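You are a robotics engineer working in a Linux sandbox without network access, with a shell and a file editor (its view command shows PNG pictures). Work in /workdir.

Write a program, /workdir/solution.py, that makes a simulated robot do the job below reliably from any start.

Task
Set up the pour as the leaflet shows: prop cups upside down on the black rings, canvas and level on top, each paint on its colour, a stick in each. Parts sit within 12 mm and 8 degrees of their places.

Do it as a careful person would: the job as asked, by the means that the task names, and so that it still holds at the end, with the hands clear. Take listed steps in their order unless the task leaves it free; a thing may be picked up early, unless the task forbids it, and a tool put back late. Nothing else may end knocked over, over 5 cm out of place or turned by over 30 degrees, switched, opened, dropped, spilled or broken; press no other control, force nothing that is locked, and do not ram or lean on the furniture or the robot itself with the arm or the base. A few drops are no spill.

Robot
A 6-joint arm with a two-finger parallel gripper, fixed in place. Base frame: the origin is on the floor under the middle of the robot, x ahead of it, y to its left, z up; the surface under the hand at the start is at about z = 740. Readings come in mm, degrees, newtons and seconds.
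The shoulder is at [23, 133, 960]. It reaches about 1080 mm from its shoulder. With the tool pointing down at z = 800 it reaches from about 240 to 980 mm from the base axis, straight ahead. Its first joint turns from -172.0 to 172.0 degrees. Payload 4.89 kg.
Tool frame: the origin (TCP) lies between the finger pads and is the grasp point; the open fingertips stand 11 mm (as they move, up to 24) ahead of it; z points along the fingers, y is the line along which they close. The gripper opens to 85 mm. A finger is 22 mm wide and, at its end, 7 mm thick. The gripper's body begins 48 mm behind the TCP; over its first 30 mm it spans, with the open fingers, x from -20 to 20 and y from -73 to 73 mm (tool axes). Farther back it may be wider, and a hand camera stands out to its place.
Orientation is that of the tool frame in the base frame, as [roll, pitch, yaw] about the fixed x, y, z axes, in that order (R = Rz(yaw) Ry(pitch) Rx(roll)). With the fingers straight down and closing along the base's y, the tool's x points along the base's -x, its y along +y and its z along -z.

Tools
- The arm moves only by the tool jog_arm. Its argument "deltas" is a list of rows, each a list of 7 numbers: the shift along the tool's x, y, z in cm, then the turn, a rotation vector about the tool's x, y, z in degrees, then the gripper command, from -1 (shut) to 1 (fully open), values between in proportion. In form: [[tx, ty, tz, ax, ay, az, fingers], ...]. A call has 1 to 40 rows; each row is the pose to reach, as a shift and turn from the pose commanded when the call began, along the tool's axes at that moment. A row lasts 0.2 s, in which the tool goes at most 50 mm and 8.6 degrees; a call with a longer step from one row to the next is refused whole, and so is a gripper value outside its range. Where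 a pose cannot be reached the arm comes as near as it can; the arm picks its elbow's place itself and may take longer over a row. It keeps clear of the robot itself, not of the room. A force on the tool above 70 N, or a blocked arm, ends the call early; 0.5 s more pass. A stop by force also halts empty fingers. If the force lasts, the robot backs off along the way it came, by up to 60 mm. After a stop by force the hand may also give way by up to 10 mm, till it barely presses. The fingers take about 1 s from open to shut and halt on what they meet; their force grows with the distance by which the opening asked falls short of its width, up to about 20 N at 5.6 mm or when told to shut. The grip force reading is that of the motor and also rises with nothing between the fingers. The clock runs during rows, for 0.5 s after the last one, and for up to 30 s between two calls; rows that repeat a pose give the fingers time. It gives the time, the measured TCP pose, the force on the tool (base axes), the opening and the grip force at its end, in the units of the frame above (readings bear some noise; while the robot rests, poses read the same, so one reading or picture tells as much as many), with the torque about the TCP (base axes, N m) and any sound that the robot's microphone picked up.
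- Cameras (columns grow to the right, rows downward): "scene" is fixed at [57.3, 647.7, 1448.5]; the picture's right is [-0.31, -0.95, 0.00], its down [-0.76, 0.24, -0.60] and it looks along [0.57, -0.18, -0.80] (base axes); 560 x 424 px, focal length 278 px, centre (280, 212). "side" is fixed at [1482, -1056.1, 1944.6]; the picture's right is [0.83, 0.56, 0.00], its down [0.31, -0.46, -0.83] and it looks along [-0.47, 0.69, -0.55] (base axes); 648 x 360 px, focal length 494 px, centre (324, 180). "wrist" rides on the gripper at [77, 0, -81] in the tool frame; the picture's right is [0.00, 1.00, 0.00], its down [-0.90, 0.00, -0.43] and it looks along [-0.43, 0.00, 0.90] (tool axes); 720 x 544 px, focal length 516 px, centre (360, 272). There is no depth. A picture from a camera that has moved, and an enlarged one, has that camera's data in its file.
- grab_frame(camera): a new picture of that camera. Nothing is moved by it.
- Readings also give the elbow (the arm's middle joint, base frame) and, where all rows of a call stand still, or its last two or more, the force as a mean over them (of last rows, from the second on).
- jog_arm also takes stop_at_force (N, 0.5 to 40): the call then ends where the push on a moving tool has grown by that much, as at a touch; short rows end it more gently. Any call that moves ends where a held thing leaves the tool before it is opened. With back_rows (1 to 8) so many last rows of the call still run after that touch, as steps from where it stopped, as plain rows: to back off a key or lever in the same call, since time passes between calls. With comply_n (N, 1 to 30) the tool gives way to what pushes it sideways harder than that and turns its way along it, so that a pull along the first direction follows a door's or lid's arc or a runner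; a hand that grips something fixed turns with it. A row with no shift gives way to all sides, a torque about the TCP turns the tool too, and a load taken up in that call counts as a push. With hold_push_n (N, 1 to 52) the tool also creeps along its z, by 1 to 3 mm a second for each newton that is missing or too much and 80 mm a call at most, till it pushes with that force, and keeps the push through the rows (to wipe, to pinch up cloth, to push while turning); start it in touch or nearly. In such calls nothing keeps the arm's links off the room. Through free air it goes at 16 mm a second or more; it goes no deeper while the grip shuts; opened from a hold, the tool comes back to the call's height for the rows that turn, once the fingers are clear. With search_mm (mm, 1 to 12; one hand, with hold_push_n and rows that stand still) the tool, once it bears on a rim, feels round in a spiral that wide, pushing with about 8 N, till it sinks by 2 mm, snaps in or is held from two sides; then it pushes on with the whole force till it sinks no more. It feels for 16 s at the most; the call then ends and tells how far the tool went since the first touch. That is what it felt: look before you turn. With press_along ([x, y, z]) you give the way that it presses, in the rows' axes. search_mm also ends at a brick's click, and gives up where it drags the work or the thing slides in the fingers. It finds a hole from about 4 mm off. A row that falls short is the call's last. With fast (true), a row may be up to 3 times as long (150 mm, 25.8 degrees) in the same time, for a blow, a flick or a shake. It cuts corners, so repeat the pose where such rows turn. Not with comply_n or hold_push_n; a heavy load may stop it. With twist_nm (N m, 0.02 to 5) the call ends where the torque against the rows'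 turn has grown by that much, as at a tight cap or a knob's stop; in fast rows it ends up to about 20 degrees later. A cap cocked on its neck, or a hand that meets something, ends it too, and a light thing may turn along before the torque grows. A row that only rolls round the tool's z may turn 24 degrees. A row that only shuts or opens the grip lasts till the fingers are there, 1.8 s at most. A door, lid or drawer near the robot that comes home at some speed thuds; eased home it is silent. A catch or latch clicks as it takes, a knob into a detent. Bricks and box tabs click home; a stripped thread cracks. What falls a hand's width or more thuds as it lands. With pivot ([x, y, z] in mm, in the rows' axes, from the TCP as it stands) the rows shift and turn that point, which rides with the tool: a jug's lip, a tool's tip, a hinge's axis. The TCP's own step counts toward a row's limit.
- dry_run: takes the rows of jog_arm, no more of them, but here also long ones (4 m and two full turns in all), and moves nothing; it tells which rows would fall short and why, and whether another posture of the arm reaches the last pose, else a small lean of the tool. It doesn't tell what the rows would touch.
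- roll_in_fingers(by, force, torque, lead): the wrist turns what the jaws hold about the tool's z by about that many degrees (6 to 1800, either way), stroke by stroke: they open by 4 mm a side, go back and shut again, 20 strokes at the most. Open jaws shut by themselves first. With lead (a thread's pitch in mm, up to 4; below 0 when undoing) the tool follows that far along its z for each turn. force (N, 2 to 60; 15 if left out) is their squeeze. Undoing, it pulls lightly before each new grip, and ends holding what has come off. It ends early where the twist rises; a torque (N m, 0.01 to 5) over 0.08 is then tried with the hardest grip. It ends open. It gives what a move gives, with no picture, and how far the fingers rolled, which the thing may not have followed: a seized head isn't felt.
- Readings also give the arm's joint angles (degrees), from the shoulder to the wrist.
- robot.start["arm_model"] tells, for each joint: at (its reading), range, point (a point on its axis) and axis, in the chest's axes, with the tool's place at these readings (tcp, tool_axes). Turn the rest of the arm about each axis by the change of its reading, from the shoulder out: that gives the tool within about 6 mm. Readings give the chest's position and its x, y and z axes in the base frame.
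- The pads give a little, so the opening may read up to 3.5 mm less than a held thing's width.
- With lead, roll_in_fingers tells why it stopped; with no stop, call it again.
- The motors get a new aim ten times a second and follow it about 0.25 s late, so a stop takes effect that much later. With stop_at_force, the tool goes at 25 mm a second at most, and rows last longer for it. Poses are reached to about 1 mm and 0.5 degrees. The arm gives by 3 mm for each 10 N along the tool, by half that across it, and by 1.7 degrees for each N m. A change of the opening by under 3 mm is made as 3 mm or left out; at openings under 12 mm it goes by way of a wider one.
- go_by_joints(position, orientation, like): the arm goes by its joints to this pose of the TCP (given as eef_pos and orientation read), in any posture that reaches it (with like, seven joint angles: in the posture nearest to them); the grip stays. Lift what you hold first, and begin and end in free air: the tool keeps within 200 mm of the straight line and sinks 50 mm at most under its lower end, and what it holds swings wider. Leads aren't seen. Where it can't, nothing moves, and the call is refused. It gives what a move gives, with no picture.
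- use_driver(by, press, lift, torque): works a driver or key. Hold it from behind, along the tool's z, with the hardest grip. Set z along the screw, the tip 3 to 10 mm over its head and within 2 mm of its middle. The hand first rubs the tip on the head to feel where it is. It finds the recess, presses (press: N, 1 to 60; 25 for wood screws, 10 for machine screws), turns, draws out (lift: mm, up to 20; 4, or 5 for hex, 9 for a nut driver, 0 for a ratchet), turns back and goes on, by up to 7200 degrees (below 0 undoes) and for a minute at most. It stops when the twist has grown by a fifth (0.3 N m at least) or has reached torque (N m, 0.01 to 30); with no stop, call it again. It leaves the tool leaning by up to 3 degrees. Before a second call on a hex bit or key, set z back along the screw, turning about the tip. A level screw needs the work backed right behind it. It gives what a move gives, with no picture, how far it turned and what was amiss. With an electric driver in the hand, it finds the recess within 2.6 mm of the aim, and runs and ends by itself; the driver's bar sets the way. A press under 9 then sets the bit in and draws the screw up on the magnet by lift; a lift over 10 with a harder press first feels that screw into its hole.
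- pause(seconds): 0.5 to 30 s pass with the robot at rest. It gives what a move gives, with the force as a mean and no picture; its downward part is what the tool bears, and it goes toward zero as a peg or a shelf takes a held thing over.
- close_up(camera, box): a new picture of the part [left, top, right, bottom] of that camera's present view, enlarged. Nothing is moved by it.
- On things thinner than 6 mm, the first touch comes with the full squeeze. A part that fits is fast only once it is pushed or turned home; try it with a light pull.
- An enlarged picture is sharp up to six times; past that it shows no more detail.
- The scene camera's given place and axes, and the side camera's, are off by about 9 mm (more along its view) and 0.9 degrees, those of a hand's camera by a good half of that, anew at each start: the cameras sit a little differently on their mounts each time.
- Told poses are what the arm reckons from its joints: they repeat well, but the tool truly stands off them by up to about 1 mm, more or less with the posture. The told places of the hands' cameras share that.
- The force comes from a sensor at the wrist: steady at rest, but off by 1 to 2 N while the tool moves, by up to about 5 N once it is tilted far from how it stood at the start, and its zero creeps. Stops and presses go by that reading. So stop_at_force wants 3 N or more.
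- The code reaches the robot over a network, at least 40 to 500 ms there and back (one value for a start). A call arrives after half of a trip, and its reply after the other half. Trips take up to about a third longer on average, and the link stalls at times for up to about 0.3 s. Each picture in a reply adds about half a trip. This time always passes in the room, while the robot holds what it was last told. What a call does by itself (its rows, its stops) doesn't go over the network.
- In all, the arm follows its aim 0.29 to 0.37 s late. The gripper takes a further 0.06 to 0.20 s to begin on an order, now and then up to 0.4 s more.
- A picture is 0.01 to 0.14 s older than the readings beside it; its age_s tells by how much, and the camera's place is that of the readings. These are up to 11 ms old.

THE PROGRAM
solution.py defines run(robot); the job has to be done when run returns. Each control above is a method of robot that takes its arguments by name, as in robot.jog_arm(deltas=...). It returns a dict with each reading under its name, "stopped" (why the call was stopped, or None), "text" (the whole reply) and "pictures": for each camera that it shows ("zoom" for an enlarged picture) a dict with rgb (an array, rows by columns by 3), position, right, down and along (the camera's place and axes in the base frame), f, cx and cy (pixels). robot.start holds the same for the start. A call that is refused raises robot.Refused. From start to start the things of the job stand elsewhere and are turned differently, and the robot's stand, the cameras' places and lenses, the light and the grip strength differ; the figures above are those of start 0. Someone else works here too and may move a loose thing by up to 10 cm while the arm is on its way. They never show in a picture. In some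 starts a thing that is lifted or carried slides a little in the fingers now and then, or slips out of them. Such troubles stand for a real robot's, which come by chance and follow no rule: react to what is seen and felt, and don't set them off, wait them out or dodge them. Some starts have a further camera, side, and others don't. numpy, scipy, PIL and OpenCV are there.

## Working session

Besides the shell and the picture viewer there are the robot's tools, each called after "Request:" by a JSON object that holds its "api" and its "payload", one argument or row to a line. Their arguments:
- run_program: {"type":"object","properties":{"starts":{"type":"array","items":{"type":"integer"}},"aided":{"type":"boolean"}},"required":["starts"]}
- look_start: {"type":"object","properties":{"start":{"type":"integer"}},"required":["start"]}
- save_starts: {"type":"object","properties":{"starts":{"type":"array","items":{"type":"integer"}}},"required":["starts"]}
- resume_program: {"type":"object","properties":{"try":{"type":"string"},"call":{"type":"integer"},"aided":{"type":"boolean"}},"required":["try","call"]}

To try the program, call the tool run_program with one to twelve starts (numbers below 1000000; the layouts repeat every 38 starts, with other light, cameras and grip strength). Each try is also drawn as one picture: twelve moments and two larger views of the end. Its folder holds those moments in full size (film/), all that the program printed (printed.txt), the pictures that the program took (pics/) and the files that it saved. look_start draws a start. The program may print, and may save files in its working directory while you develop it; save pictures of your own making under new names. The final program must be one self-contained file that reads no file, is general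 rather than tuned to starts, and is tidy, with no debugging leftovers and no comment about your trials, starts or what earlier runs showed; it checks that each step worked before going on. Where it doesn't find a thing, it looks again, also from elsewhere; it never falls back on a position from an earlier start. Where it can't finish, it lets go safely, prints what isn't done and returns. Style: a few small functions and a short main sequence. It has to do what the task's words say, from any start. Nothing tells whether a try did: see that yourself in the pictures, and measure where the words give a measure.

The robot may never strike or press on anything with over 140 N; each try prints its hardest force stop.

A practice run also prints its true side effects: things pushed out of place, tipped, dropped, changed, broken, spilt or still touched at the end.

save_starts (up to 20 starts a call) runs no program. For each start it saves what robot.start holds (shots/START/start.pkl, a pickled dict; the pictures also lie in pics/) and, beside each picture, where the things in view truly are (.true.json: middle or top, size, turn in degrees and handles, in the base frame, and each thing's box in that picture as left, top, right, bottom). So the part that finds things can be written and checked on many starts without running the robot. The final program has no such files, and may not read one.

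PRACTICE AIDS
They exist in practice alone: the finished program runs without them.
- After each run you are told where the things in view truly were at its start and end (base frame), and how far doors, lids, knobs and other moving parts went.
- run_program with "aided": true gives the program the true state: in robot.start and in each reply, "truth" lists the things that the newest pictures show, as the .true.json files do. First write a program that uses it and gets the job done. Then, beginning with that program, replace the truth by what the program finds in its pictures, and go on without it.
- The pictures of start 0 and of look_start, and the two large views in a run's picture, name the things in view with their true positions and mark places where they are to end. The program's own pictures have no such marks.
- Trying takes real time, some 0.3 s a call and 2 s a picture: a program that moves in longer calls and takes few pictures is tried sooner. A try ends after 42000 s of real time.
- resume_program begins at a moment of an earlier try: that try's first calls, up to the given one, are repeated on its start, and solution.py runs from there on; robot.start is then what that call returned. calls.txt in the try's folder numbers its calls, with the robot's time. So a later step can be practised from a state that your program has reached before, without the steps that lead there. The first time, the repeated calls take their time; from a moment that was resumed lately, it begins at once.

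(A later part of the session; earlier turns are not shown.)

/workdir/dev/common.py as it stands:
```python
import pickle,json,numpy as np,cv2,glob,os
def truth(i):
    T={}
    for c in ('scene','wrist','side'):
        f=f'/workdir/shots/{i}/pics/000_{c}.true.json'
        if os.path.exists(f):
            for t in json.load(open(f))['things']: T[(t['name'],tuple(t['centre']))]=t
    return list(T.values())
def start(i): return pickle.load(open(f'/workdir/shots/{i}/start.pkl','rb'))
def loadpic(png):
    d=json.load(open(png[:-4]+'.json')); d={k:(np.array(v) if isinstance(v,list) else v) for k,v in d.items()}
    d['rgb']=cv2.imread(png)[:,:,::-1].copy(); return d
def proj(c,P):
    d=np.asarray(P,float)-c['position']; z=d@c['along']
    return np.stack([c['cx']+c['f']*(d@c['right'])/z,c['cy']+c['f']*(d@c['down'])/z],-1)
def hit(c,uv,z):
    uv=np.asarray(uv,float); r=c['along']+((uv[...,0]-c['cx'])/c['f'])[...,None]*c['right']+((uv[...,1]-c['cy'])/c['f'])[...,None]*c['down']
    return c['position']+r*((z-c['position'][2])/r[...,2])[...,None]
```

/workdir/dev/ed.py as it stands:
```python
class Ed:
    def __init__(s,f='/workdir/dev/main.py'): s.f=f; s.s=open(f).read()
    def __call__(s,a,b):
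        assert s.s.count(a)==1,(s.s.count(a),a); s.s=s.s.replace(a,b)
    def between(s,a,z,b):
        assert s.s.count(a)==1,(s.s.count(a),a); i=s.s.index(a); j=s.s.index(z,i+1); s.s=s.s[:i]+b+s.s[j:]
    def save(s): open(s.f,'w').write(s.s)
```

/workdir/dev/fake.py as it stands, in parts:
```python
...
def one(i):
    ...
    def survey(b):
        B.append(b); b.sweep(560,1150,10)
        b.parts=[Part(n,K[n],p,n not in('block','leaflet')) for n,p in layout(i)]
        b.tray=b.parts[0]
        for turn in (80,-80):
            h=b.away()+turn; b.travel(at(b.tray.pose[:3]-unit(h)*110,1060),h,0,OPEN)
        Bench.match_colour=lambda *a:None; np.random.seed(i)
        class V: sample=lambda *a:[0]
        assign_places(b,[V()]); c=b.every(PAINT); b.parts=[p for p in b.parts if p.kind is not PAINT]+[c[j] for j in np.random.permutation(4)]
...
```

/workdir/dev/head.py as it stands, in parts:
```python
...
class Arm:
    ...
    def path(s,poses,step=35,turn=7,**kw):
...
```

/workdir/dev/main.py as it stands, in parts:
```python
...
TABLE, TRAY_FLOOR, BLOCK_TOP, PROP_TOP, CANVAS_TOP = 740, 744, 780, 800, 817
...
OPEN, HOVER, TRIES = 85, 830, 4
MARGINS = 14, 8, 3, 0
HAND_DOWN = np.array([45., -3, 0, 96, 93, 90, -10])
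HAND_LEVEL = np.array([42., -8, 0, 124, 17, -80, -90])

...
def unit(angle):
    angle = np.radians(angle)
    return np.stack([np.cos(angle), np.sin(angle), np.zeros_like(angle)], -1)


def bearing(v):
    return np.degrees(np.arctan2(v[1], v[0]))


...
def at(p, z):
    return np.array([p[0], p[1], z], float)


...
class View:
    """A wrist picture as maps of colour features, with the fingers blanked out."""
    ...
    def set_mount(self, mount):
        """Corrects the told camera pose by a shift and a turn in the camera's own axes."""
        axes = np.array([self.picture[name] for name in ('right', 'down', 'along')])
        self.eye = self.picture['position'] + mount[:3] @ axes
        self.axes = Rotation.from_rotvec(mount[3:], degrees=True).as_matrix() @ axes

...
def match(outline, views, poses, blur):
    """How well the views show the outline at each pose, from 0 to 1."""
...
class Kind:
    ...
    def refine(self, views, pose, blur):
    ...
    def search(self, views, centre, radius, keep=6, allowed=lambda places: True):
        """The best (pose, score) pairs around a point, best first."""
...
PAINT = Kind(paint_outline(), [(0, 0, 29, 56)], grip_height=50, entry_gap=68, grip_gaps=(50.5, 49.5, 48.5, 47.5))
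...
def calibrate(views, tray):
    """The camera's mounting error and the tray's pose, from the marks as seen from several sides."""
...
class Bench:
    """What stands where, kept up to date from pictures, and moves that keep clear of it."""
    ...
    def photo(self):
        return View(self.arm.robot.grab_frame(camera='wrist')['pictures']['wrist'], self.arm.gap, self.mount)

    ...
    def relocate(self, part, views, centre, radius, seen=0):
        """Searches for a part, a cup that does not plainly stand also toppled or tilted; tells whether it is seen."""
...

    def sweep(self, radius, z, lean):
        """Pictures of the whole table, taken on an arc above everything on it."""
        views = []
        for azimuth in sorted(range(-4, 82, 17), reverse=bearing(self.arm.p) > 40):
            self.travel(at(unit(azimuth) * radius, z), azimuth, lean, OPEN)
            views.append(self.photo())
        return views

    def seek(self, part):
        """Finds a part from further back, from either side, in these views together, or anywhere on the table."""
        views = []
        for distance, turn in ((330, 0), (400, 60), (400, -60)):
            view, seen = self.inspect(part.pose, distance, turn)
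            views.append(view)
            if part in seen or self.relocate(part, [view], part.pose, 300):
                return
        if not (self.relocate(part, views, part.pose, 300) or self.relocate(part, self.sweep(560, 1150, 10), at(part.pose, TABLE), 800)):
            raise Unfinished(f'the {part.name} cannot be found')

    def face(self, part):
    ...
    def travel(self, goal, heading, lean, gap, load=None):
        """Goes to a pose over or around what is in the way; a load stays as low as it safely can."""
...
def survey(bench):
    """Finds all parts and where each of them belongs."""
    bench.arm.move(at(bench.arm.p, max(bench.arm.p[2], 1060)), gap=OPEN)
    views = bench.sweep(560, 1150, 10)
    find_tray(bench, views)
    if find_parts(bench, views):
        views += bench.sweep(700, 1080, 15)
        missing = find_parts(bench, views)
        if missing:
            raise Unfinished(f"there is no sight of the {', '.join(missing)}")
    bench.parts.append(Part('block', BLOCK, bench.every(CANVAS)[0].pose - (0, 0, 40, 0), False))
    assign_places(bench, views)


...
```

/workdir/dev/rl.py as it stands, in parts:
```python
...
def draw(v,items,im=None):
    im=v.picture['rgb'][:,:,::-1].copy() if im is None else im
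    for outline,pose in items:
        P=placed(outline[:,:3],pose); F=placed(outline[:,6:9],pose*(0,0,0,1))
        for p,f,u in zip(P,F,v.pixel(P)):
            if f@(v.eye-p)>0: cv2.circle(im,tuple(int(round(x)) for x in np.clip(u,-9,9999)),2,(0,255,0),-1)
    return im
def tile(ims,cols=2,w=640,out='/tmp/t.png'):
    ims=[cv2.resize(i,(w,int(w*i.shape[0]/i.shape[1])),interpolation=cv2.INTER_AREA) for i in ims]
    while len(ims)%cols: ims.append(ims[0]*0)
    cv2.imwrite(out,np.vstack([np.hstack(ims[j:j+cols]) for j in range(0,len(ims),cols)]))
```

Request:
{"api": "run_program", "payload": {
  "starts": [203,204,205,206,207,208,209,210,211,212,213,214]
}}

```text
start 203: the program ran to its end; ended at 119 s after 32 calls; force stops 0; side effects: none; picture: runs/055_start203/film.png
truly, at the start (base frame, mm): marked pouring tray middle [477.0, 470.0, 746.0], turned 146.0 degrees; empty prop cup middle [262.0, 681.0, 768.0], turned -52.0 degrees; empty prop cup middle [181.0, 751.0, 768.0], turned -39.0 degrees; empty prop cup middle [352.0, 758.0, 768.0], turned -33.0 degrees; empty prop cup middle [251.0, 820.0, 768.0], turned -21.0 degrees; oblong blank canvas middle [97.0, 618.0, 788.0], turned -34.0 degrees; pocket level middle [815.0, 306.0, 754.0], turned -106.0 degrees; pink banded cup middle [490.0, 134.0, 768.0], turned 108.0 degrees; blue banded cup middle [776.0, 50.0, 768.0], turned -100.0 degrees; purple banded cup middle [592.0, 190.0, 768.0], turned -43.0 degrees; teal banded cup middle [899.0, 272.0, 768.0], turned 150.0 degrees
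truly, at the end (base frame, mm): marked pouring tray middle [477.0, 470.0, 746.0], turned 146.0 degrees; empty prop cup middle [262.0, 681.0, 768.0], turned -52.0 degrees; empty prop cup middle [181.0, 751.0, 768.0], turned -39.0 degrees; empty prop cup middle [352.0, 758.0, 768.0], turned -33.0 degrees; empty prop cup middle [251.0, 820.0, 768.0], turned -21.0 degrees; oblong blank canvas middle [97.0, 618.0, 788.0], turned -34.0 degrees; pocket level middle [815.0, 306.0, 754.0], turned -106.0 degrees; pink banded cup middle [490.0, 134.0, 768.0], turned 108.0 degrees; blue banded cup middle [776.0, 50.0, 768.0], turned -100.0 degrees; purple banded cup middle [592.0, 190.0, 768.0], turned -43.0 degrees; short stir stick middle [748.0, 228.0, 803.0], turned 135.0 degrees; teal banded cup middle [899.0, 272.0, 768.0], turned 150.0 degrees; short stir stick middle [777.0, 199.0, 803.0], turned 135.0 degrees
Stopped because there is no sight of the paint cup. Not done: finding the parts; making room at the rings; props on the rings; canvas on the props; level on the canvas; paints on their colours; a stick in each paint; last look.

start 204: the program ran to its end; ended at 1115 s after 385 calls; force stops 0; side effects: none; picture: runs/055_start204/film.png
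truly, at the start (base frame, mm): marked pouring tray middle [432.0, 453.0, 746.0], turned 128.0 degrees; empty prop cup middle [303.0, 705.0, 768.0], turned -39.0 degrees; empty prop cup middle [242.0, 768.0, 768.0], turned -58.0 degrees; empty prop cup middle [445.0, 741.0, 768.0], turned -32.0 degrees; empty prop cup middle [348.0, 830.0, 768.0], turned -63.0 degrees; oblong blank canvas middle [188.0, 635.0, 788.0], turned -46.0 degrees; pocket level middle [784.0, 361.0, 754.0], turned -70.0 degrees; pink banded cup middle [680.0, 46.0, 768.0], turned -123.0 degrees; short stir stick middle [661.0, 297.0, 803.0], turned -47.0 degrees; blue banded cup middle [613.0, 218.0, 768.0], turned 20.0 degrees; short stir stick middle [689.0, 268.0, 803.0], turned -47.0 degrees; purple banded cup middle [763.0, 117.0, 768.0], turned 78.0 degrees; short stir stick middle [714.0, 241.0, 803.0], turned 133.0 degrees; teal banded cup middle [966.0, 266.0, 768.0], turned -33.0 degrees; short stir stick middle [741.0, 212.0, 803.0], turned 133.0 degrees; stick holder middle [701.0, 254.0, 758.0], turned -47.0 degrees
truly, at the end (base frame, mm): marked pouring tray middle [432.0, 453.0, 746.0], turned 128.0 degrees; empty prop cup middle [389.0, 416.0, 772.0], turned -38.0 degrees; empty prop cup middle [477.0, 487.0, 772.0], turned -81.0 degrees; empty prop cup middle [492.0, 286.0, 772.0], turned -53.0 degrees; empty prop cup middle [581.0, 357.0, 772.0], turned -55.0 degrees; oblong blank canvas middle [485.0, 385.0, 809.0], turned -51.0 degrees; pocket level middle [482.0, 387.0, 831.0], turned -52.0 degrees; pink banded cup middle [339.0, 488.0, 772.0], turned -76.0 degrees; short stir stick middle [408.0, 541.0, 795.0], turned -137.0 degrees; blue banded cup middle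 [288.0, 551.0, 772.0], turned 82.0 degrees; short stir stick middle [356.0, 604.0, 795.0], turned -143.0 degrees; purple banded cup middle [421.0, 553.0, 772.0], turned 117.0 degrees; short stir stick middle [324.0, 477.0, 795.0], turned -143.0 degrees; teal banded cup middle [370.0, 615.0, 772.0], turned 40.0 degrees; short stir stick middle [275.0, 539.0, 794.0], turned -141.0 degrees; canvas rest block middle [188.0, 636.0, 760.0], turned -46.0 degrees
The pour is set up.

start 205: the program ran to its end; ended at 781 s after 339 calls; force stops 0; side effects: none; picture: runs/055_start205/film.png
truly, at the start (base frame, mm): marked pouring tray middle [496.0, 410.0, 746.0], turned 122.0 degrees; empty prop cup middle [344.0, 663.0, 768.0], turned -53.0 degrees; empty prop cup middle [279.0, 729.0, 768.0], turned -40.0 degrees; empty prop cup middle [496.0, 763.0, 768.0], turned -8.0 degrees; empty prop cup middle [324.0, 833.0, 768.0], turned -62.0 degrees; oblong blank canvas middle [180.0, 610.0, 788.0], turned -61.0 degrees; pocket level middle [552.0, 659.0, 754.0], turned 128.0 degrees; pink banded cup middle [633.0, 93.0, 768.0], turned 62.0 degrees; short stir stick middle [762.0, 283.0, 803.0], turned -45.0 degrees; blue banded cup middle [761.0, 128.0, 768.0], turned 131.0 degrees; short stir stick middle [790.0, 254.0, 803.0], turned -45.0 degrees; purple banded cup middle [883.0, 63.0, 768.0], turned 77.0 degrees; short stir stick middle [816.0, 228.0, 803.0], turned 135.0 degrees; teal banded cup middle [711.0, 195.0, 768.0], turned -140.0 degrees; short stir stick middle [844.0, 200.0, 803.0], turned 135.0 degrees
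truly, at the end (base frame, mm): marked pouring tray middle [496.0, 410.0, 746.0], turned 122.0 degrees; empty prop cup middle [450.0, 378.0, 772.0], turned -75.0 degrees; empty prop cup middle [546.0, 438.0, 772.0], turned -68.0 degrees; empty prop cup middle [634.0, 297.0, 772.0], turned -39.0 degrees; empty prop cup middle [537.0, 237.0, 772.0], turned -101.0 degrees; oblong blank canvas middle [544.0, 337.0, 809.0], turned -57.0 degrees; pocket level middle [541.0, 336.0, 831.0], turned -58.0 degrees; pink banded cup middle [407.0, 455.0, 772.0], turned 107.0 degrees; short stir stick middle [481.0, 497.0, 795.0], turned -145.0 degrees; blue banded cup middle [365.0, 522.0, 772.0], turned -168.0 degrees; short stir stick middle [439.0, 566.0, 795.0], turned -145.0 degrees; purple banded cup middle [495.0, 508.0, 772.0], turned 107.0 degrees; short stir stick middle [393.0, 443.0, 795.0], turned -145.0 degrees; teal banded cup middle [453.0, 577.0, 772.0], turned -72.0 degrees; short stir stick middle [349.0, 513.0, 795.0], turned -150.0 degrees; canvas rest block middle [179.0, 611.0, 760.0], turned -61.0 degrees
The pour is set up.

start 206: the program ran to its end; ended at 918 s after 400 calls; force stops 0; side effects: none; picture: runs/055_start206/film.png
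truly, at the start (base frame, mm): marked pouring tray middle [362.0, 437.0, 746.0], turned -38.0 degrees; empty prop cup middle [239.0, 696.0, 768.0], turned -42.0 degrees; empty prop cup middle [160.0, 774.0, 768.0], turned -48.0 degrees; empty prop cup middle [303.0, 776.0, 768.0], turned -39.0 degrees; empty prop cup middle [217.0, 869.0, 768.0], turned -17.0 degrees; oblong blank canvas middle [52.0, 663.0, 788.0], turned -61.0 degrees; pocket level middle [727.0, 431.0, 754.0], turned 110.0 degrees; pink banded cup middle [862.0, 198.0, 768.0], turned -109.0 degrees; short stir stick middle [663.0, 357.0, 803.0], turned -39.0 degrees; blue banded cup middle [705.0, 30.0, 768.0], turned -157.0 degrees; short stir stick middle [695.0, 332.0, 803.0], turned -39.0 degrees; purple banded cup middle [561.0, 184.0, 768.0], turned -71.0 degrees; short stir stick middle [723.0, 309.0, 803.0], turned 141.0 degrees; teal banded cup middle [666.0, 233.0, 768.0], turned -156.0 degrees; short stir stick middle [755.0, 284.0, 803.0], turned 141.0 degrees; canvas rest block middle [52.0, 663.0, 760.0], turned -61.0 degrees
truly, at the end (base frame, mm): marked pouring tray middle [362.0, 437.0, 746.0], turned -38.0 degrees; empty prop cup middle [195.0, 495.0, 772.0], turned -41.0 degrees; empty prop cup middle [266.0, 585.0, 772.0], turned -63.0 degrees; empty prop cup middle [326.0, 393.0, 772.0], turned -26.0 degrees; empty prop cup middle [397.0, 484.0, 772.0], turned -39.0 degrees; oblong blank canvas middle [299.0, 487.0, 809.0], turned -38.0 degrees; pocket level middle [296.0, 491.0, 831.0], turned 142.0 degrees; pink banded cup middle [461.0, 425.0, 772.0], turned -72.0 degrees; short stir stick middle [408.0, 358.0, 795.0], turned 52.0 degrees; blue banded cup middle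 [524.0, 376.0, 772.0], turned -156.0 degrees; short stir stick middle [472.0, 308.0, 794.0], turned 48.0 degrees; purple banded cup middle [398.0, 343.0, 772.0], turned -41.0 degrees; short stir stick middle [473.0, 439.0, 795.0], turned 51.0 degrees; teal banded cup middle [460.0, 294.0, 772.0], turned -173.0 degrees; short stir stick middle [536.0, 389.0, 795.0], turned 51.0 degrees; stick holder middle [710.0, 320.0, 758.0], turned -39.0 degrees
The pour is set up.

start 207: the program ran to its end; ended at 904 s after 342 calls; force stops 0; side effects: none; picture: runs/055_start207/film.png
truly, at the start (base frame, mm): marked pouring tray middle [439.0, 515.0, 746.0], turned -49.0 degrees; empty prop cup middle [446.0, 769.0, 768.0], turned -30.0 degrees; empty prop cup middle [267.0, 810.0, 768.0], turned -44.0 degrees; empty prop cup middle [418.0, 884.0, 768.0], turned -73.0 degrees; empty prop cup middle [310.0, 922.0, 768.0], turned -53.0 degrees; oblong blank canvas middle [154.0, 742.0, 788.0], turned -46.0 degrees; pocket level middle [594.0, 632.0, 754.0], turned -79.0 degrees; pink banded cup middle [675.0, 202.0, 768.0], turned 120.0 degrees; short stir stick middle [802.0, 418.0, 803.0], turned -73.0 degrees; blue banded cup middle [601.0, 274.0, 768.0], turned 91.0 degrees; short stir stick middle [813.0, 380.0, 803.0], turned -73.0 degrees; purple banded cup middle [651.0, 345.0, 768.0], turned 130.0 degrees; short stir stick middle [824.0, 345.0, 803.0], turned 107.0 degrees; teal banded cup middle [779.0, 159.0, 768.0], turned 47.0 degrees; short stir stick middle [836.0, 307.0, 803.0], turned 107.0 degrees
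truly, at the end (base frame, mm): marked pouring tray middle [439.0, 515.0, 746.0], turned -49.0 degrees; empty prop cup middle [373.0, 680.0, 772.0], turned -29.0 degrees; empty prop cup middle [286.0, 606.0, 772.0], turned -42.0 degrees; empty prop cup middle [481.0, 554.0, 772.0], turned -87.0 degrees; empty prop cup middle [392.0, 479.0, 772.0], turned -78.0 degrees; oblong blank canvas middle [385.0, 580.0, 809.0], turned -49.0 degrees; pocket level middle [384.0, 580.0, 831.0], turned -49.0 degrees; pink banded cup middle [534.0, 486.0, 772.0], turned 144.0 degrees; short stir stick middle [468.0, 428.0, 795.0], turned 42.0 degrees; blue banded cup middle [586.0, 426.0, 772.0], turned 62.0 degrees; short stir stick middle [520.0, 369.0, 795.0], turned 42.0 degrees; purple banded cup middle [454.0, 417.0, 772.0], turned 139.0 degrees; short stir stick middle [548.0, 496.0, 795.0], turned 39.0 degrees; teal banded cup middle [506.0, 357.0, 772.0], turned 23.0 degrees; short stir stick middle [599.0, 438.0, 795.0], turned 42.0 degrees
The pour is set up.

start 208: the program ran to its end; ended at 916 s after 339 calls; force stops 0; side effects: none; picture: runs/055_start208/film.png
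truly, at the start (base frame, mm): marked pouring tray middle [544.0, 494.0, 746.0], turned -50.0 degrees; empty prop cup middle [391.0, 737.0, 768.0], turned -39.0 degrees; empty prop cup middle [319.0, 792.0, 768.0], turned -12.0 degrees; empty prop cup middle [452.0, 791.0, 768.0], turned -34.0 degrees; empty prop cup middle [378.0, 869.0, 768.0], turned -31.0 degrees; oblong blank canvas middle [230.0, 691.0, 788.0], turned -45.0 degrees; pocket level middle [852.0, 438.0, 754.0], turned -36.0 degrees; pink banded cup middle [763.0, 82.0, 768.0], turned 133.0 degrees; short stir stick middle [790.0, 338.0, 803.0], turned -32.0 degrees; blue banded cup middle [714.0, 148.0, 768.0], turned 51.0 degrees; short stir stick middle [824.0, 317.0, 803.0], turned -32.0 degrees; purple banded cup middle [955.0, 212.0, 768.0], turned -5.0 degrees; short stir stick middle [855.0, 297.0, 803.0], turned 148.0 degrees; teal banded cup middle [761.0, 237.0, 768.0], turned 138.0 degrees; short stir stick middle [889.0, 276.0, 803.0], turned 148.0 degrees; canvas rest block middle [230.0, 691.0, 760.0], turned -45.0 degrees
truly, at the end (base frame, mm): marked pouring tray middle [544.0, 494.0, 746.0], turned -50.0 degrees; empty prop cup middle [392.0, 584.0, 772.0], turned -42.0 degrees; empty prop cup middle [480.0, 658.0, 772.0], turned -28.0 degrees; empty prop cup middle [501.0, 457.0, 772.0], turned -49.0 degrees; empty prop cup middle [588.0, 532.0, 772.0], turned -54.0 degrees; oblong blank canvas middle [491.0, 558.0, 809.0], turned -49.0 degrees; pocket level middle [488.0, 558.0, 831.0], turned 131.0 degrees; pink banded cup middle [638.0, 463.0, 772.0], turned 178.0 degrees; short stir stick middle [576.0, 406.0, 795.0], turned 39.0 degrees; blue banded cup middle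 [691.0, 401.0, 772.0], turned 21.0 degrees; short stir stick middle [625.0, 346.0, 795.0], turned 43.0 degrees; purple banded cup middle [560.0, 396.0, 772.0], turned 33.0 degrees; short stir stick middle [652.0, 475.0, 795.0], turned 43.0 degrees; teal banded cup middle [613.0, 333.0, 772.0], turned 116.0 degrees; short stir stick middle [705.0, 413.0, 795.0], turned 42.0 degrees; stick holder middle [845.0, 304.0, 758.0], turned -32.0 degrees
The pour is set up.

start 209: the program ran to its end; ended at 720 s after 339 calls; force stops 0; side effects: none; picture: runs/055_start209/film.png
truly, at the start (base frame, mm): marked pouring tray middle [432.0, 459.0, 746.0], turned -47.0 degrees; empty prop cup middle [289.0, 698.0, 768.0], turned -38.0 degrees; empty prop cup middle [227.0, 768.0, 768.0], turned -38.0 degrees; empty prop cup middle [413.0, 757.0, 768.0], turned -60.0 degrees; empty prop cup middle [330.0, 872.0, 768.0], turned -46.0 degrees; oblong blank canvas middle [151.0, 632.0, 788.0], turned -38.0 degrees; pocket level middle [501.0, 677.0, 754.0], turned -79.0 degrees; pink banded cup middle [687.0, 160.0, 768.0], turned -5.0 degrees; short stir stick middle [713.0, 350.0, 803.0], turned -66.0 degrees; blue banded cup middle [610.0, 236.0, 768.0], turned 67.0 degrees; short stir stick middle [730.0, 314.0, 803.0], turned -66.0 degrees; purple banded cup middle [645.0, 41.0, 768.0], turned 10.0 degrees; short stir stick middle [745.0, 280.0, 803.0], turned 114.0 degrees; teal banded cup middle [845.0, 383.0, 768.0], turned 108.0 degrees; short stir stick middle [762.0, 244.0, 803.0], turned 114.0 degrees; stick holder middle [738.0, 297.0, 758.0], turned -66.0 degrees
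truly, at the end (base frame, mm): marked pouring tray middle [432.0, 459.0, 746.0], turned -47.0 degrees; empty prop cup middle [276.0, 542.0, 772.0], turned -45.0 degrees; empty prop cup middle [359.0, 621.0, 772.0], turned -52.0 degrees; empty prop cup middle [391.0, 421.0, 772.0], turned -75.0 degrees; empty prop cup middle [473.0, 499.0, 772.0], turned -58.0 degrees; oblong blank canvas middle [377.0, 521.0, 809.0], turned -46.0 degrees; pocket level middle [374.0, 521.0, 831.0], turned -47.0 degrees; pink banded cup middle [530.0, 433.0, 772.0], turned 24.0 degrees; short stir stick middle [467.0, 372.0, 795.0], turned 43.0 degrees; blue banded cup middle [585.0, 374.0, 772.0], turned 45.0 degrees; short stir stick middle [522.0, 314.0, 794.0], turned 42.0 degrees; purple banded cup middle [453.0, 361.0, 772.0], turned 45.0 degrees; short stir stick middle [542.0, 446.0, 795.0], turned 46.0 degrees; teal banded cup middle [508.0, 302.0, 772.0], turned 77.0 degrees; short stir stick middle [597.0, 387.0, 795.0], turned 46.0 degrees; stick holder middle [736.0, 300.0, 758.0], turned -66.0 degrees
The pour is set up.

start 210: the program ran to its end; ended at 823 s after 336 calls; force stops 0; side effects: none; picture: runs/055_start210/film.png
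truly, at the start (base frame, mm): marked pouring tray middle [444.0, 496.0, 746.0], turned -50.0 degrees; empty prop cup middle [323.0, 763.0, 768.0], turned -43.0 degrees; empty prop cup middle [231.0, 854.0, 768.0], turned -46.0 degrees; empty prop cup middle [414.0, 799.0, 768.0], turned -55.0 degrees; empty prop cup middle [410.0, 966.0, 768.0], turned -71.0 degrees; oblong blank canvas middle [168.0, 677.0, 788.0], turned -72.0 degrees; pocket level middle [638.0, 638.0, 754.0], turned 143.0 degrees; pink banded cup middle [899.0, 372.0, 768.0], turned 50.0 degrees; short stir stick middle [739.0, 394.0, 803.0], turned -48.0 degrees; blue banded cup middle [789.0, 182.0, 768.0], turned -164.0 degrees; short stir stick middle [766.0, 364.0, 803.0], turned -48.0 degrees; purple banded cup middle [810.0, 450.0, 768.0], turned 168.0 degrees; short stir stick middle [790.0, 337.0, 803.0], turned 132.0 degrees; teal banded cup middle [576.0, 233.0, 768.0], turned -82.0 degrees; short stir stick middle [817.0, 307.0, 803.0], turned 132.0 degrees
truly, at the end (base frame, mm): marked pouring tray middle [444.0, 496.0, 746.0], turned -50.0 degrees; empty prop cup middle [294.0, 590.0, 772.0], turned -10.0 degrees; empty prop cup middle [380.0, 663.0, 772.0], turned -61.0 degrees; empty prop cup middle [398.0, 462.0, 772.0], turned -70.0 degrees; empty prop cup middle [486.0, 534.0, 772.0], turned -86.0 degrees; oblong blank canvas middle [392.0, 560.0, 809.0], turned -49.0 degrees; pocket level middle [388.0, 564.0, 831.0], turned -50.0 degrees; pink banded cup middle [537.0, 464.0, 772.0], turned 58.0 degrees; short stir stick middle [471.0, 412.0, 795.0], turned 41.0 degrees; blue banded cup middle [590.0, 403.0, 772.0], turned 175.0 degrees; short stir stick middle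 [523.0, 349.0, 795.0], turned 40.0 degrees; purple banded cup middle [459.0, 399.0, 772.0], turned 175.0 degrees; short stir stick middle [552.0, 475.0, 795.0], turned 39.0 degrees; teal banded cup middle [509.0, 337.0, 772.0], turned -109.0 degrees; short stir stick middle [603.0, 415.0, 795.0], turned 40.0 degrees
The pour is set up.

start 211: the program ran to its end; ended at 778 s after 351 calls; force stops 0; side effects: none; picture: runs/055_start211/film.png
truly, at the start (base frame, mm): marked pouring tray middle [522.0, 403.0, 746.0], turned -44.0 degrees; empty prop cup middle [352.0, 640.0, 768.0], turned -45.0 degrees; empty prop cup middle [304.0, 714.0, 768.0], turned -45.0 degrees; empty prop cup middle [424.0, 711.0, 768.0], turned -41.0 degrees; empty prop cup middle [388.0, 806.0, 768.0], turned -69.0 degrees; oblong blank canvas middle [242.0, 556.0, 788.0], turned -40.0 degrees; pocket level middle [460.0, 229.0, 754.0], turned 142.0 degrees; pink banded cup middle [818.0, 234.0, 768.0], turned 53.0 degrees; short stir stick middle [720.0, 125.0, 803.0], turned -18.0 degrees; blue banded cup middle [714.0, 19.0, 768.0], turned -46.0 degrees; short stir stick middle [758.0, 113.0, 803.0], turned -18.0 degrees; purple banded cup middle [821.0, 441.0, 768.0], turned -24.0 degrees; short stir stick middle [793.0, 102.0, 803.0], turned 162.0 degrees; teal banded cup middle [853.0, -21.0, 768.0], turned -102.0 degrees; short stir stick middle [831.0, 90.0, 803.0], turned 162.0 degrees; stick holder middle [776.0, 107.0, 758.0], turned -18.0 degrees
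truly, at the end (base frame, mm): marked pouring tray middle [522.0, 403.0, 746.0], turned -44.0 degrees; empty prop cup middle [360.0, 480.0, 772.0], turned -8.0 degrees; empty prop cup middle [441.0, 563.0, 772.0], turned -58.0 degrees; empty prop cup middle [480.0, 363.0, 772.0], turned -57.0 degrees; empty prop cup middle [560.0, 447.0, 772.0], turned -90.0 degrees; oblong blank canvas middle [463.0, 461.0, 809.0], turned -44.0 degrees; pocket level middle [461.0, 459.0, 831.0], turned 136.0 degrees; pink banded cup middle [619.0, 383.0, 772.0], turned 65.0 degrees; short stir stick middle [559.0, 319.0, 795.0], turned 46.0 degrees; blue banded cup middle [678.0, 326.0, 772.0], turned -47.0 degrees; short stir stick middle [616.0, 265.0, 795.0], turned 46.0 degrees; purple banded cup middle [547.0, 306.0, 772.0], turned 31.0 degrees; short stir stick middle [632.0, 396.0, 795.0], turned 46.0 degrees; teal banded cup middle [605.0, 251.0, 772.0], turned -102.0 degrees; short stir stick middle [689.0, 341.0, 795.0], turned 50.0 degrees; stick holder middle [769.0, 110.0, 758.0], turned -18.0 degrees
The pour is set up.

start 212: the program ran to its end; ended at 862 s after 335 calls; force stops 0; side effects: none; picture: runs/055_start212/film.png
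truly, at the start (base frame, mm): marked pouring tray middle [468.0, 476.0, 746.0], turned -43.0 degrees; empty prop cup middle [322.0, 729.0, 768.0], turned -42.0 degrees; empty prop cup middle [219.0, 822.0, 768.0], turned -43.0 degrees; empty prop cup middle [464.0, 725.0, 768.0], turned -36.0 degrees; empty prop cup middle [413.0, 879.0, 768.0], turned -74.0 degrees; oblong blank canvas middle [162.0, 692.0, 788.0], turned -51.0 degrees; pocket level middle [574.0, 645.0, 754.0], turned 179.0 degrees; pink banded cup middle [735.0, 187.0, 768.0], turned -102.0 degrees; blue banded cup middle [906.0, 212.0, 768.0], turned -63.0 degrees; short stir stick middle [764.0, 301.0, 803.0], turned -46.0 degrees; purple banded cup middle [587.0, 211.0, 768.0], turned -50.0 degrees; short stir stick middle [790.0, 275.0, 803.0], turned 134.0 degrees; teal banded cup middle [757.0, 439.0, 768.0], turned 25.0 degrees; canvas rest block middle [162.0, 692.0, 760.0], turned -51.0 degrees
truly, at the end (base frame, mm): marked pouring tray middle [468.0, 476.0, 746.0], turned -43.0 degrees; empty prop cup middle [307.0, 548.0, 772.0], turned -49.0 degrees; empty prop cup middle [385.0, 631.0, 772.0], turned -44.0 degrees; empty prop cup middle [428.0, 435.0, 772.0], turned -43.0 degrees; empty prop cup middle [506.0, 518.0, 772.0], turned -88.0 degrees; oblong blank canvas middle [407.0, 532.0, 809.0], turned -43.0 degrees; pocket level middle [405.0, 533.0, 831.0], turned -43.0 degrees; pink banded cup middle [567.0, 456.0, 772.0], turned -80.0 degrees; short stir stick middle [507.0, 392.0, 795.0], turned 48.0 degrees; blue banded cup middle [624.0, 400.0, 772.0], turned -77.0 degrees; short stir stick middle [565.0, 338.0, 795.0], turned 49.0 degrees; purple banded cup middle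 [495.0, 378.0, 772.0], turned -22.0 degrees; short stir stick middle [579.0, 469.0, 795.0], turned 48.0 degrees; teal banded cup middle [553.0, 325.0, 772.0], turned 1.0 degrees; short stir stick middle [636.0, 413.0, 795.0], turned 47.0 degrees; stick holder middle [777.0, 288.0, 758.0], turned -46.0 degrees
The pour is set up.

start 213: the program ran to its end; ended at 744 s after 333 calls; force stops 0; side effects: none; picture: runs/055_start213/film.png
truly, at the start (base frame, mm): marked pouring tray middle [517.0, 433.0, 746.0], turned -46.0 degrees; empty prop cup middle [366.0, 670.0, 768.0], turned -57.0 degrees; empty prop cup middle [294.0, 757.0, 768.0], turned -57.0 degrees; empty prop cup middle [535.0, 681.0, 768.0], turned -17.0 degrees; empty prop cup middle [328.0, 844.0, 768.0], turned -39.0 degrees; oblong blank canvas middle [248.0, 587.0, 788.0], turned -54.0 degrees; pocket level middle [851.0, 391.0, 754.0], turned 177.0 degrees; pink banded cup middle [954.0, 151.0, 768.0], turned -178.0 degrees; short stir stick middle [770.0, 295.0, 803.0], turned -34.0 degrees; blue banded cup middle [618.0, 166.0, 768.0], turned 52.0 degrees; short stir stick middle [803.0, 273.0, 803.0], turned -34.0 degrees; purple banded cup middle [688.0, 212.0, 768.0], turned -42.0 degrees; short stir stick middle [834.0, 253.0, 803.0], turned 146.0 degrees; teal banded cup middle [861.0, 95.0, 768.0], turned 87.0 degrees; short stir stick middle [867.0, 231.0, 803.0], turned 146.0 degrees; canvas rest block middle [248.0, 587.0, 760.0], turned -54.0 degrees
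truly, at the end (base frame, mm): marked pouring tray middle [517.0, 433.0, 746.0], turned -46.0 degrees; empty prop cup middle [360.0, 514.0, 772.0], turned -12.0 degrees; empty prop cup middle [443.0, 594.0, 772.0], turned -73.0 degrees; empty prop cup middle [474.0, 395.0, 772.0], turned -26.0 degrees; empty prop cup middle [557.0, 473.0, 772.0], turned -61.0 degrees; oblong blank canvas middle [463.0, 496.0, 809.0], turned -47.0 degrees; pocket level middle [459.0, 494.0, 831.0], turned -46.0 degrees; pink banded cup middle [613.0, 406.0, 772.0], turned -155.0 degrees; short stir stick middle [551.0, 346.0, 795.0], turned 44.0 degrees; blue banded cup middle [668.0, 349.0, 772.0], turned 28.0 degrees; short stir stick middle [606.0, 289.0, 794.0], turned 43.0 degrees; purple banded cup middle [538.0, 334.0, 772.0], turned -26.0 degrees; short stir stick middle [626.0, 419.0, 795.0], turned 47.0 degrees; teal banded cup middle [592.0, 277.0, 772.0], turned 79.0 degrees; short stir stick middle [681.0, 361.0, 795.0], turned 46.0 degrees; stick holder middle [821.0, 261.0, 758.0], turned -34.0 degrees
The pour is set up.

start 214: the program ran to its end; ended at 816 s after 345 calls; force stops 0; side effects: none; picture: runs/055_start214/film.png
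truly, at the start (base frame, mm): marked pouring tray middle [490.0, 483.0, 746.0], turned -44.0 degrees; empty prop cup middle [324.0, 734.0, 768.0], turned -33.0 degrees; empty prop cup middle [222.0, 810.0, 768.0], turned -77.0 degrees; empty prop cup middle [421.0, 787.0, 768.0], turned -31.0 degrees; empty prop cup middle [395.0, 917.0, 768.0], turned -28.0 degrees; oblong blank canvas middle [186.0, 644.0, 788.0], turned -48.0 degrees; pocket level middle [723.0, 488.0, 754.0], turned -35.0 degrees; pink banded cup middle [700.0, 201.0, 768.0], turned -53.0 degrees; blue banded cup middle [891.0, 388.0, 768.0], turned 147.0 degrees; purple banded cup middle [935.0, 277.0, 768.0], turned 10.0 degrees; teal banded cup middle [863.0, 144.0, 768.0], turned 161.0 degrees; stick holder middle [754.0, 280.0, 758.0], turned -44.0 degrees
truly, at the end (base frame, mm): marked pouring tray middle [490.0, 483.0, 746.0], turned -44.0 degrees; empty prop cup middle [329.0, 561.0, 772.0], turned -42.0 degrees; empty prop cup middle [408.0, 642.0, 772.0], turned -92.0 degrees; empty prop cup middle [448.0, 445.0, 772.0], turned -47.0 degrees; empty prop cup middle [527.0, 527.0, 772.0], turned -43.0 degrees; oblong blank canvas middle [431.0, 541.0, 809.0], turned -44.0 degrees; pocket level middle [426.0, 545.0, 831.0], turned 136.0 degrees; pink banded cup middle [585.0, 461.0, 772.0], turned -31.0 degrees; short stir stick middle [525.0, 403.0, 794.0], turned 45.0 degrees; blue banded cup middle [645.0, 407.0, 772.0], turned 125.0 degrees; short stir stick middle [584.0, 344.0, 795.0], turned 48.0 degrees; purple banded cup middle [513.0, 389.0, 772.0], turned 63.0 degrees; short stir stick middle [598.0, 474.0, 795.0], turned 46.0 degrees; teal banded cup middle [572.0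, 331.0, 772.0], turned 146.0 degrees; short stir stick middle [657.0, 420.0, 795.0], turned 46.0 degrees; stick holder middle [749.0, 284.0, 758.0], turned -44.0 degrees
The pour is set up.
```

```bash
cd /workdir && cp dev/main.py dev/main_v055.py && cp dev/main.py solution.py && ls runs/055_start203/pics | grep wrist.png | tr '\n' ' ' && python - <<'E'
import sys; sys.path.insert(0,'/workdir/dev')
from rl import *
fs=sorted(glob.glob('/workdir/runs/055_start203/pics/*_wrist.png'))[1:]
tile([cv2.imread(fs[i]) for i in (5,4,3,8,9,10)],3,560)
E
```

```text
000_wrist.png 003_wrist.png 006_wrist.png 008_wrist.png 011_wrist.png 013_wrist.png 016_wrist.png 019_wrist.png 023_wrist.png 026_wrist.png 029_wrist.png 031_wrist.png 034_wrist.png 037_wrist.png 039_wrist.png 
```

View /tmp/t.png

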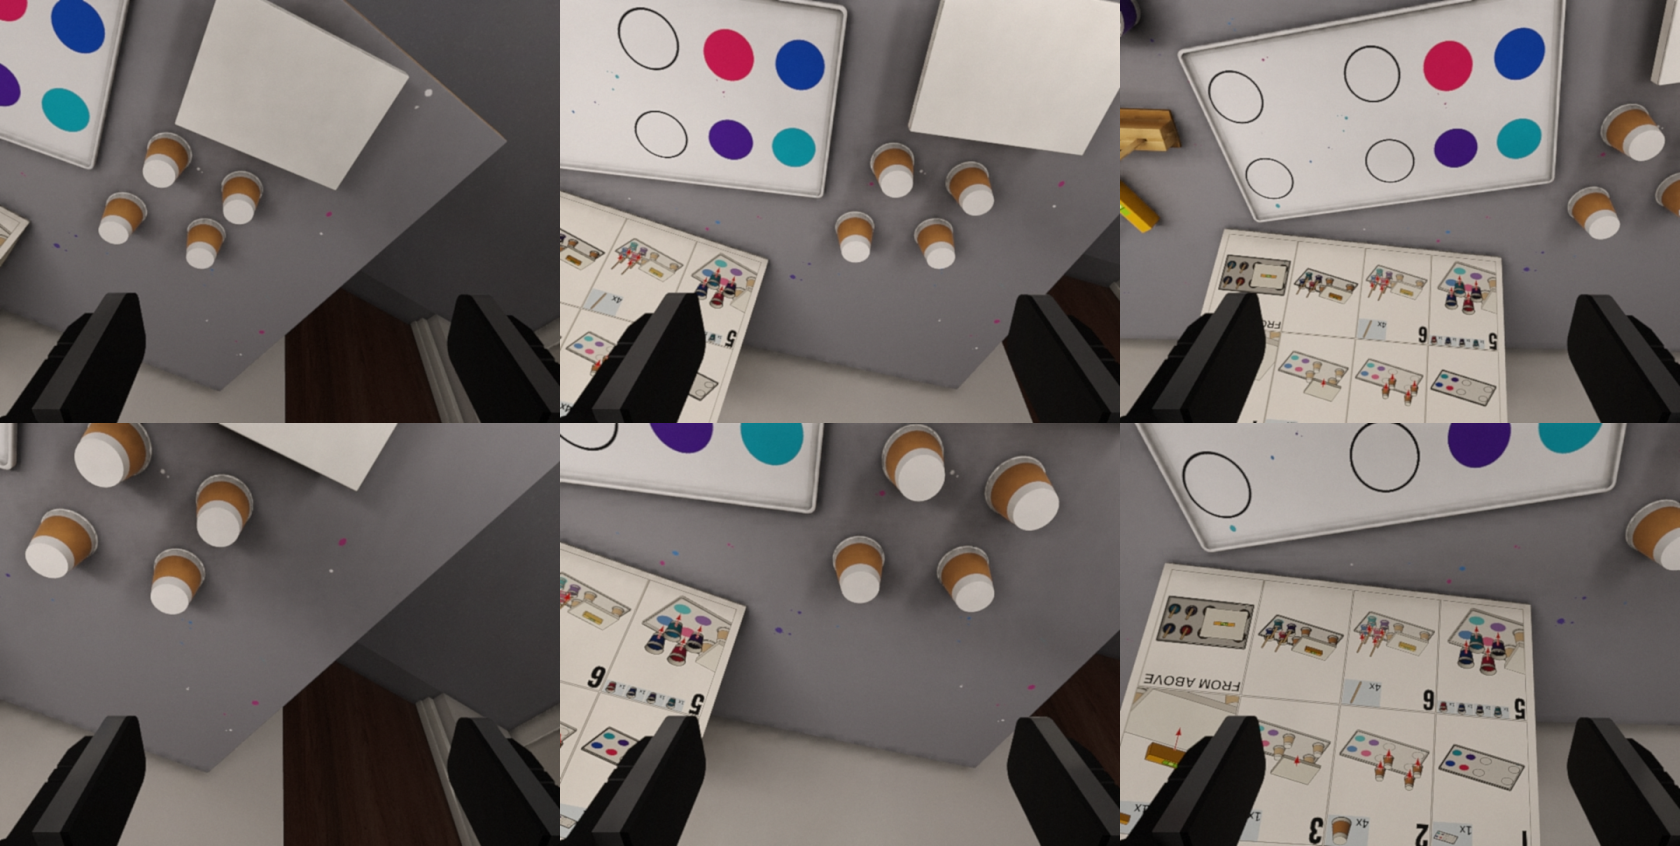

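```bash
cd /workdir && cat > dev/s203.py <<'E'
from rl import *
fs=sorted(glob.glob('/workdir/runs/055_start203/pics/*_wrist.png'))[1:]
V=[View(loadpic(f),85,np.zeros(6)) for f in fs]
m,t=calibrate(V[:8],np.array([477,470,744,146.]))
for v in V: v.set_mount(m)
T=[(490,134),(776,50),(592,190),(899,272)]
if __name__=='__main__':
  print(m,t)
  for p in T:
    q,s=PAINT.refine(V[:8],np.array([*p,740,0.]),3); print(p,q,'%.2f'%s,'all %.2f'%PAINT.refine(V,q,3)[1],' '.join('%.2f'%match(PAINT.outline,[v],q,2) for v in V))
  print([(p[:2].round(),round(s,2)) for p,s in PAINT.search(V[:8],at(Bench.MIDDLE,740),720,12)])
  tile([draw(V[i],[]) for i in (0,1,2,7,12,13)],3,560)
E
cd dev && python s203.py
```

```text
[-4.6  1.7  6.9 -0.1  0.3  0.1] [477.8 471.8 744.  146.4]
(490, 134) [489.4 136.7 740.    0. ] 0.38 all 0.38 0.00 0.09 0.00 0.00 0.00 0.00 0.00 0.35 0.00 0.00 0.00 0.00 0.00 0.00
(776, 50) [776.5  50.6 740.    0. ] 0.70 all 0.76 0.59 0.57 0.40 0.00 0.00 0.00 0.00 0.00 0.00 0.00 0.00 0.00 0.57 0.63
(592, 190) [592.8 190.7 740.    0. ] 0.70 all 0.71 0.57 0.58 0.56 0.00 0.00 0.00 0.00 0.19 0.00 0.00 0.00 0.00 0.00 0.00
(899, 272) [900.4 271.9 740.    0. ] 0.68 all 0.73 0.55 0.57 0.33 0.00 0.00 0.00 0.00 0.00 0.00 0.00 0.00 0.57 0.57 0.00
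[(array([776.,  50.]), np.float64(0.71)), (array([593., 191.]), np.float64(0.7)), (array([900., 272.]), np.float64(0.68)), (array([489., 137.]), np.float64(0.38)), (array([797., 331.]), np.float64(0.26)), (array([867., 249.]), np.float64(0.24)), (array([737., 180.]), np.float64(0.21)), (array([784., 279.]), np.float64(0.21)), (array([184., 724.]), np.float64(0.16)), (array([777., 196.]), np.float64(0.15)), (array([791., 779.]), np.float64(0.09)), (array([559., 742.]), np.float64(0.08))]
```

View /tmp/t.png

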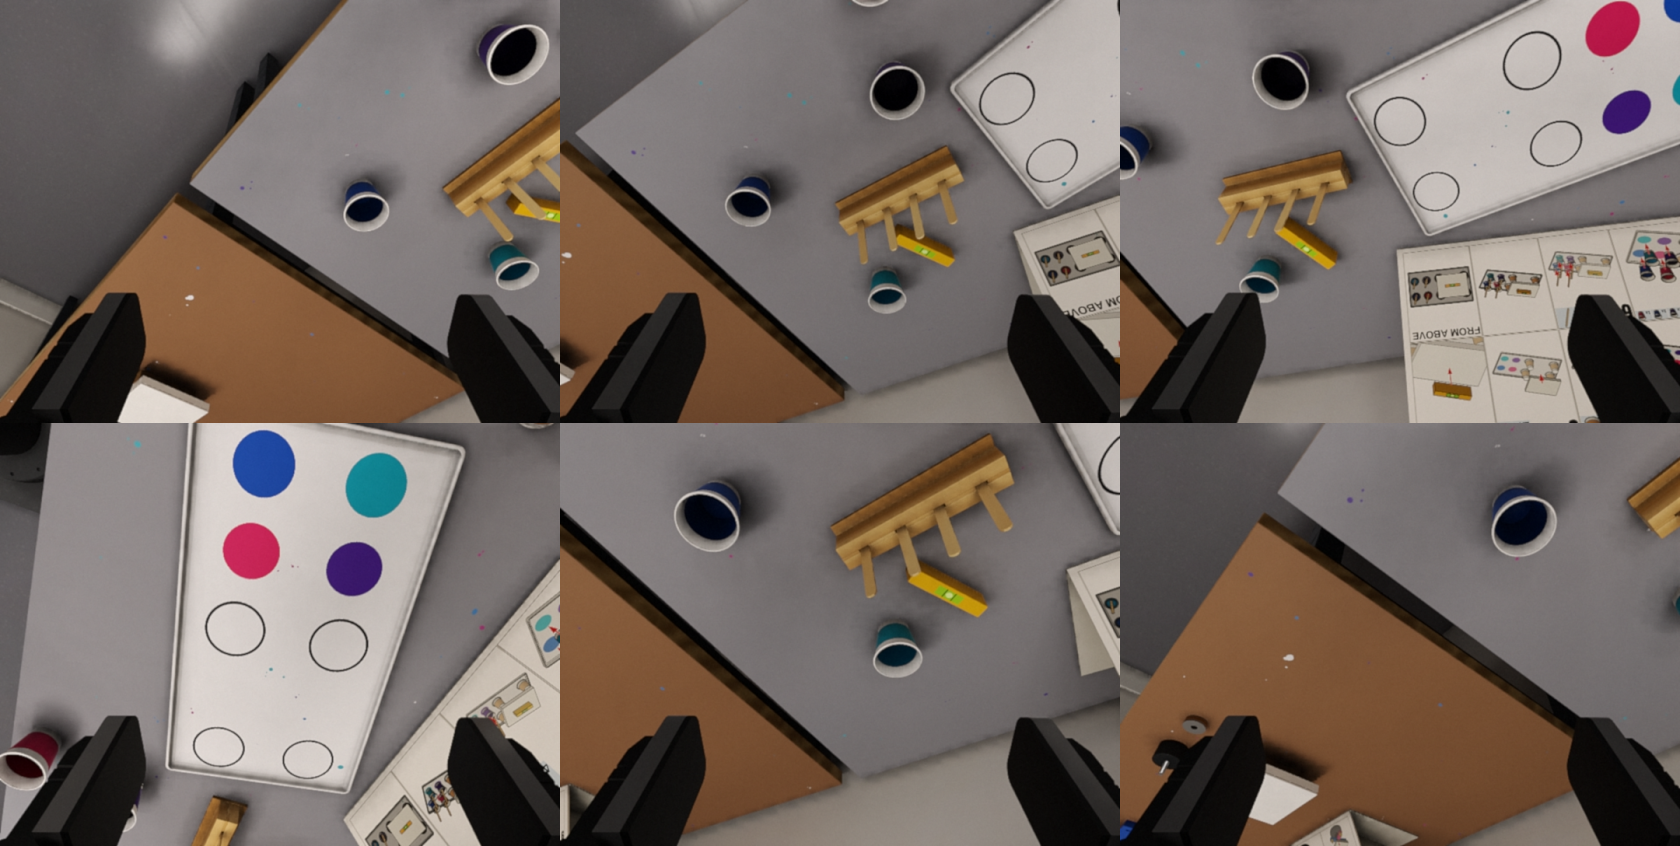

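```bash
cd /workdir/dev && cat > /tmp/e.py <<'E'
import sys; sys.path.insert(0,'/workdir/dev')
from ed import Ed
rep=Ed()
rep.between('    def sweep(self','    def seek(','''    def sweep(self, *arcs):
        """Pictures of the table, taken on (radius, z, lean, spacing) arcs above everything on it."""
        views = []
        for radius, z, lean, spacing in arcs:
            for azimuth in sorted(range(-4, 82, spacing), reverse=bearing(self.arm.p) > 40):
                self.travel(at(unit(azimuth) * radius, z), azimuth, lean, OPEN)
                views.append(self.photo())
        return views

''')
rep("""        if not (self.relocate(part, views, part.pose, 300) or self.relocate(part, self.sweep(560, 1150, 10), at(part.pose, TABLE), 800)):
""","""        if not (self.relocate(part, views, part.pose, 300)
                or self.relocate(part, self.sweep(NEAR_ARC, MIDDLE_ARC), at(part.pose, TABLE), 800)):
""")
rep("views = bench.sweep(560, 1150, 10)","views = bench.sweep(NEAR_ARC, MIDDLE_ARC)")
rep("views += bench.sweep(700, 1080, 15)","views += bench.sweep(FAR_ARC)")
rep("MARGINS = 14, 8, 3, 0\n","MARGINS = 14, 8, 3, 0\nNEAR_ARC, MIDDLE_ARC, FAR_ARC = (450, 1120, 0, 26), (560, 1150, 10, 17), (700, 1080, 15, 17)\n")
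rep.save()
rep=Ed('/workdir/dev/fake.py'); rep("b.sweep(560,1150,10)","b.sweep(NEAR_ARC,MIDDLE_ARC)"); rep.save()
E
python /tmp/e.py && cd /workdir && python dev/fake.py 13 3 && python - <<'E'
import sys,glob,re; sys.path.insert(0,'/workdir/dev')
import numpy as np,json
fs=[json.load(open(f)) for f in glob.glob('/workdir/runs/05[45]*/pics/000_wrist.json')+glob.glob('/workdir/runs/04[239]*/pics/000_wrist.json')]
print(fs[0].keys()); print(np.percentile([f['f'] for f in fs],[0,10,50,90,100]))
E
python dev/sum.py 055 2>/dev/null | cut -c1-220 | head -40
```

```text
13 ok 33s skew [0]  
3 ok 34s skew [0]  
dict_keys(['position', 'right', 'down', 'along', 'f', 'cx', 'cy', 'age_s'])
[515.6 515.6 515.6 515.6 515.6]
055_start203 n 32 takes 0  sight of the paint cup. Not done: finding the parts; making room at the rings; props on the rings; canvas on the props; level on the canvas; paints on their colours; a stick in each paint; last
055_start204 n 385 takes 35  | 95 STOP put/shift/carry/move g44.4/1.9; 122 seek; 124 seek; 126 seek; 128 seek; 130 seek; 132 seek; 134 seek; 136 seek; 138 seek; 198 STOP put/shift/carry/move g18.0/27.3 | low 105:pro.35 1
055_start205 n 339 takes 23  | 66 STOP put/shift/carry/move g45.5/1.7; 156 STOP put/shift/carry/move g18.0/41.7; 179 STOP put/shift/carry/move g50.8/2.3; 201 STOP put/shift/carry/travel g51.5/0.8; 218 seek; 218 paint cup
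055_start206 n 400 takes 41  | 93 STOP put/shift/carry/travel g45.2/0.1; 102 seek; 114 STOP put/shift/carry/travel g45.2/0.0; 123 seek; 123 prop cup d15.8 s0.53; 166 STOP put/shift/carry/move g45.2/1.2; 214 STOP put/shif
055_start207 n 342 takes 27  | 89 STOP put/shift/carry/travel g44.8/0.0; 98 seek; 232 STOP put/shift/carry/move g50.9/0.7; 253 STOP put/shift/carry/move g51.2/2.0 
055_start208 n 339 takes 27  | 164 STOP put/shift/carry/move g18.0/22.5; 229 STOP put/shift/carry/move g51.6/1.7 | low 59:pro.33 105:pro.37
055_start209 n 339 takes 27  | 41 STOP put/shift/carry/move g45.9/1.7; 95 prop cup d75.6 s0.46; 161 STOP put/shift/carry/move g18.2/30.9; 188 STOP put/shift/carry/move g50.5/1.7 | low 92:pro.33
055_start210 n 336 takes 25  | 158 STOP put/shift/carry/move g18.1/27.3 
055_start211 n 351 takes 31  | 68 STOP put/shift/carry/travel g42.4/0.0; 77 seek; 131 STOP put/shift/carry/move g44.5/2.1; 177 STOP put/shift/carry/move g17.9/25.8 | low 50:pro.32 109:pro.30
055_start212 n 335 takes 25  | 62 STOP put/shift/carry/move g46.5/1.8; 112 STOP put/shift/carry/move g45.2/1.2; 204 STOP put/shift/carry/move g50.8/1.3 | low 20:pro.35 27:pro.32
055_start213 n 333 takes 25  | 45 STOP put/shift/carry/move g44.8/1.9; 67 STOP put/shift/carry/move g46.0/2.1; 92 STOP put/shift/carry/move g45.2/1.4; 159 STOP put/shift/carry/move g18.0/32.7; 245 STOP put/shift/carry/mo
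055_start214 n 345 takes 29  | 82 prop cup d64.9 s0.59; 170 STOP put/shift/carry/move g18.1/22.7 | low 103:pro.30
```

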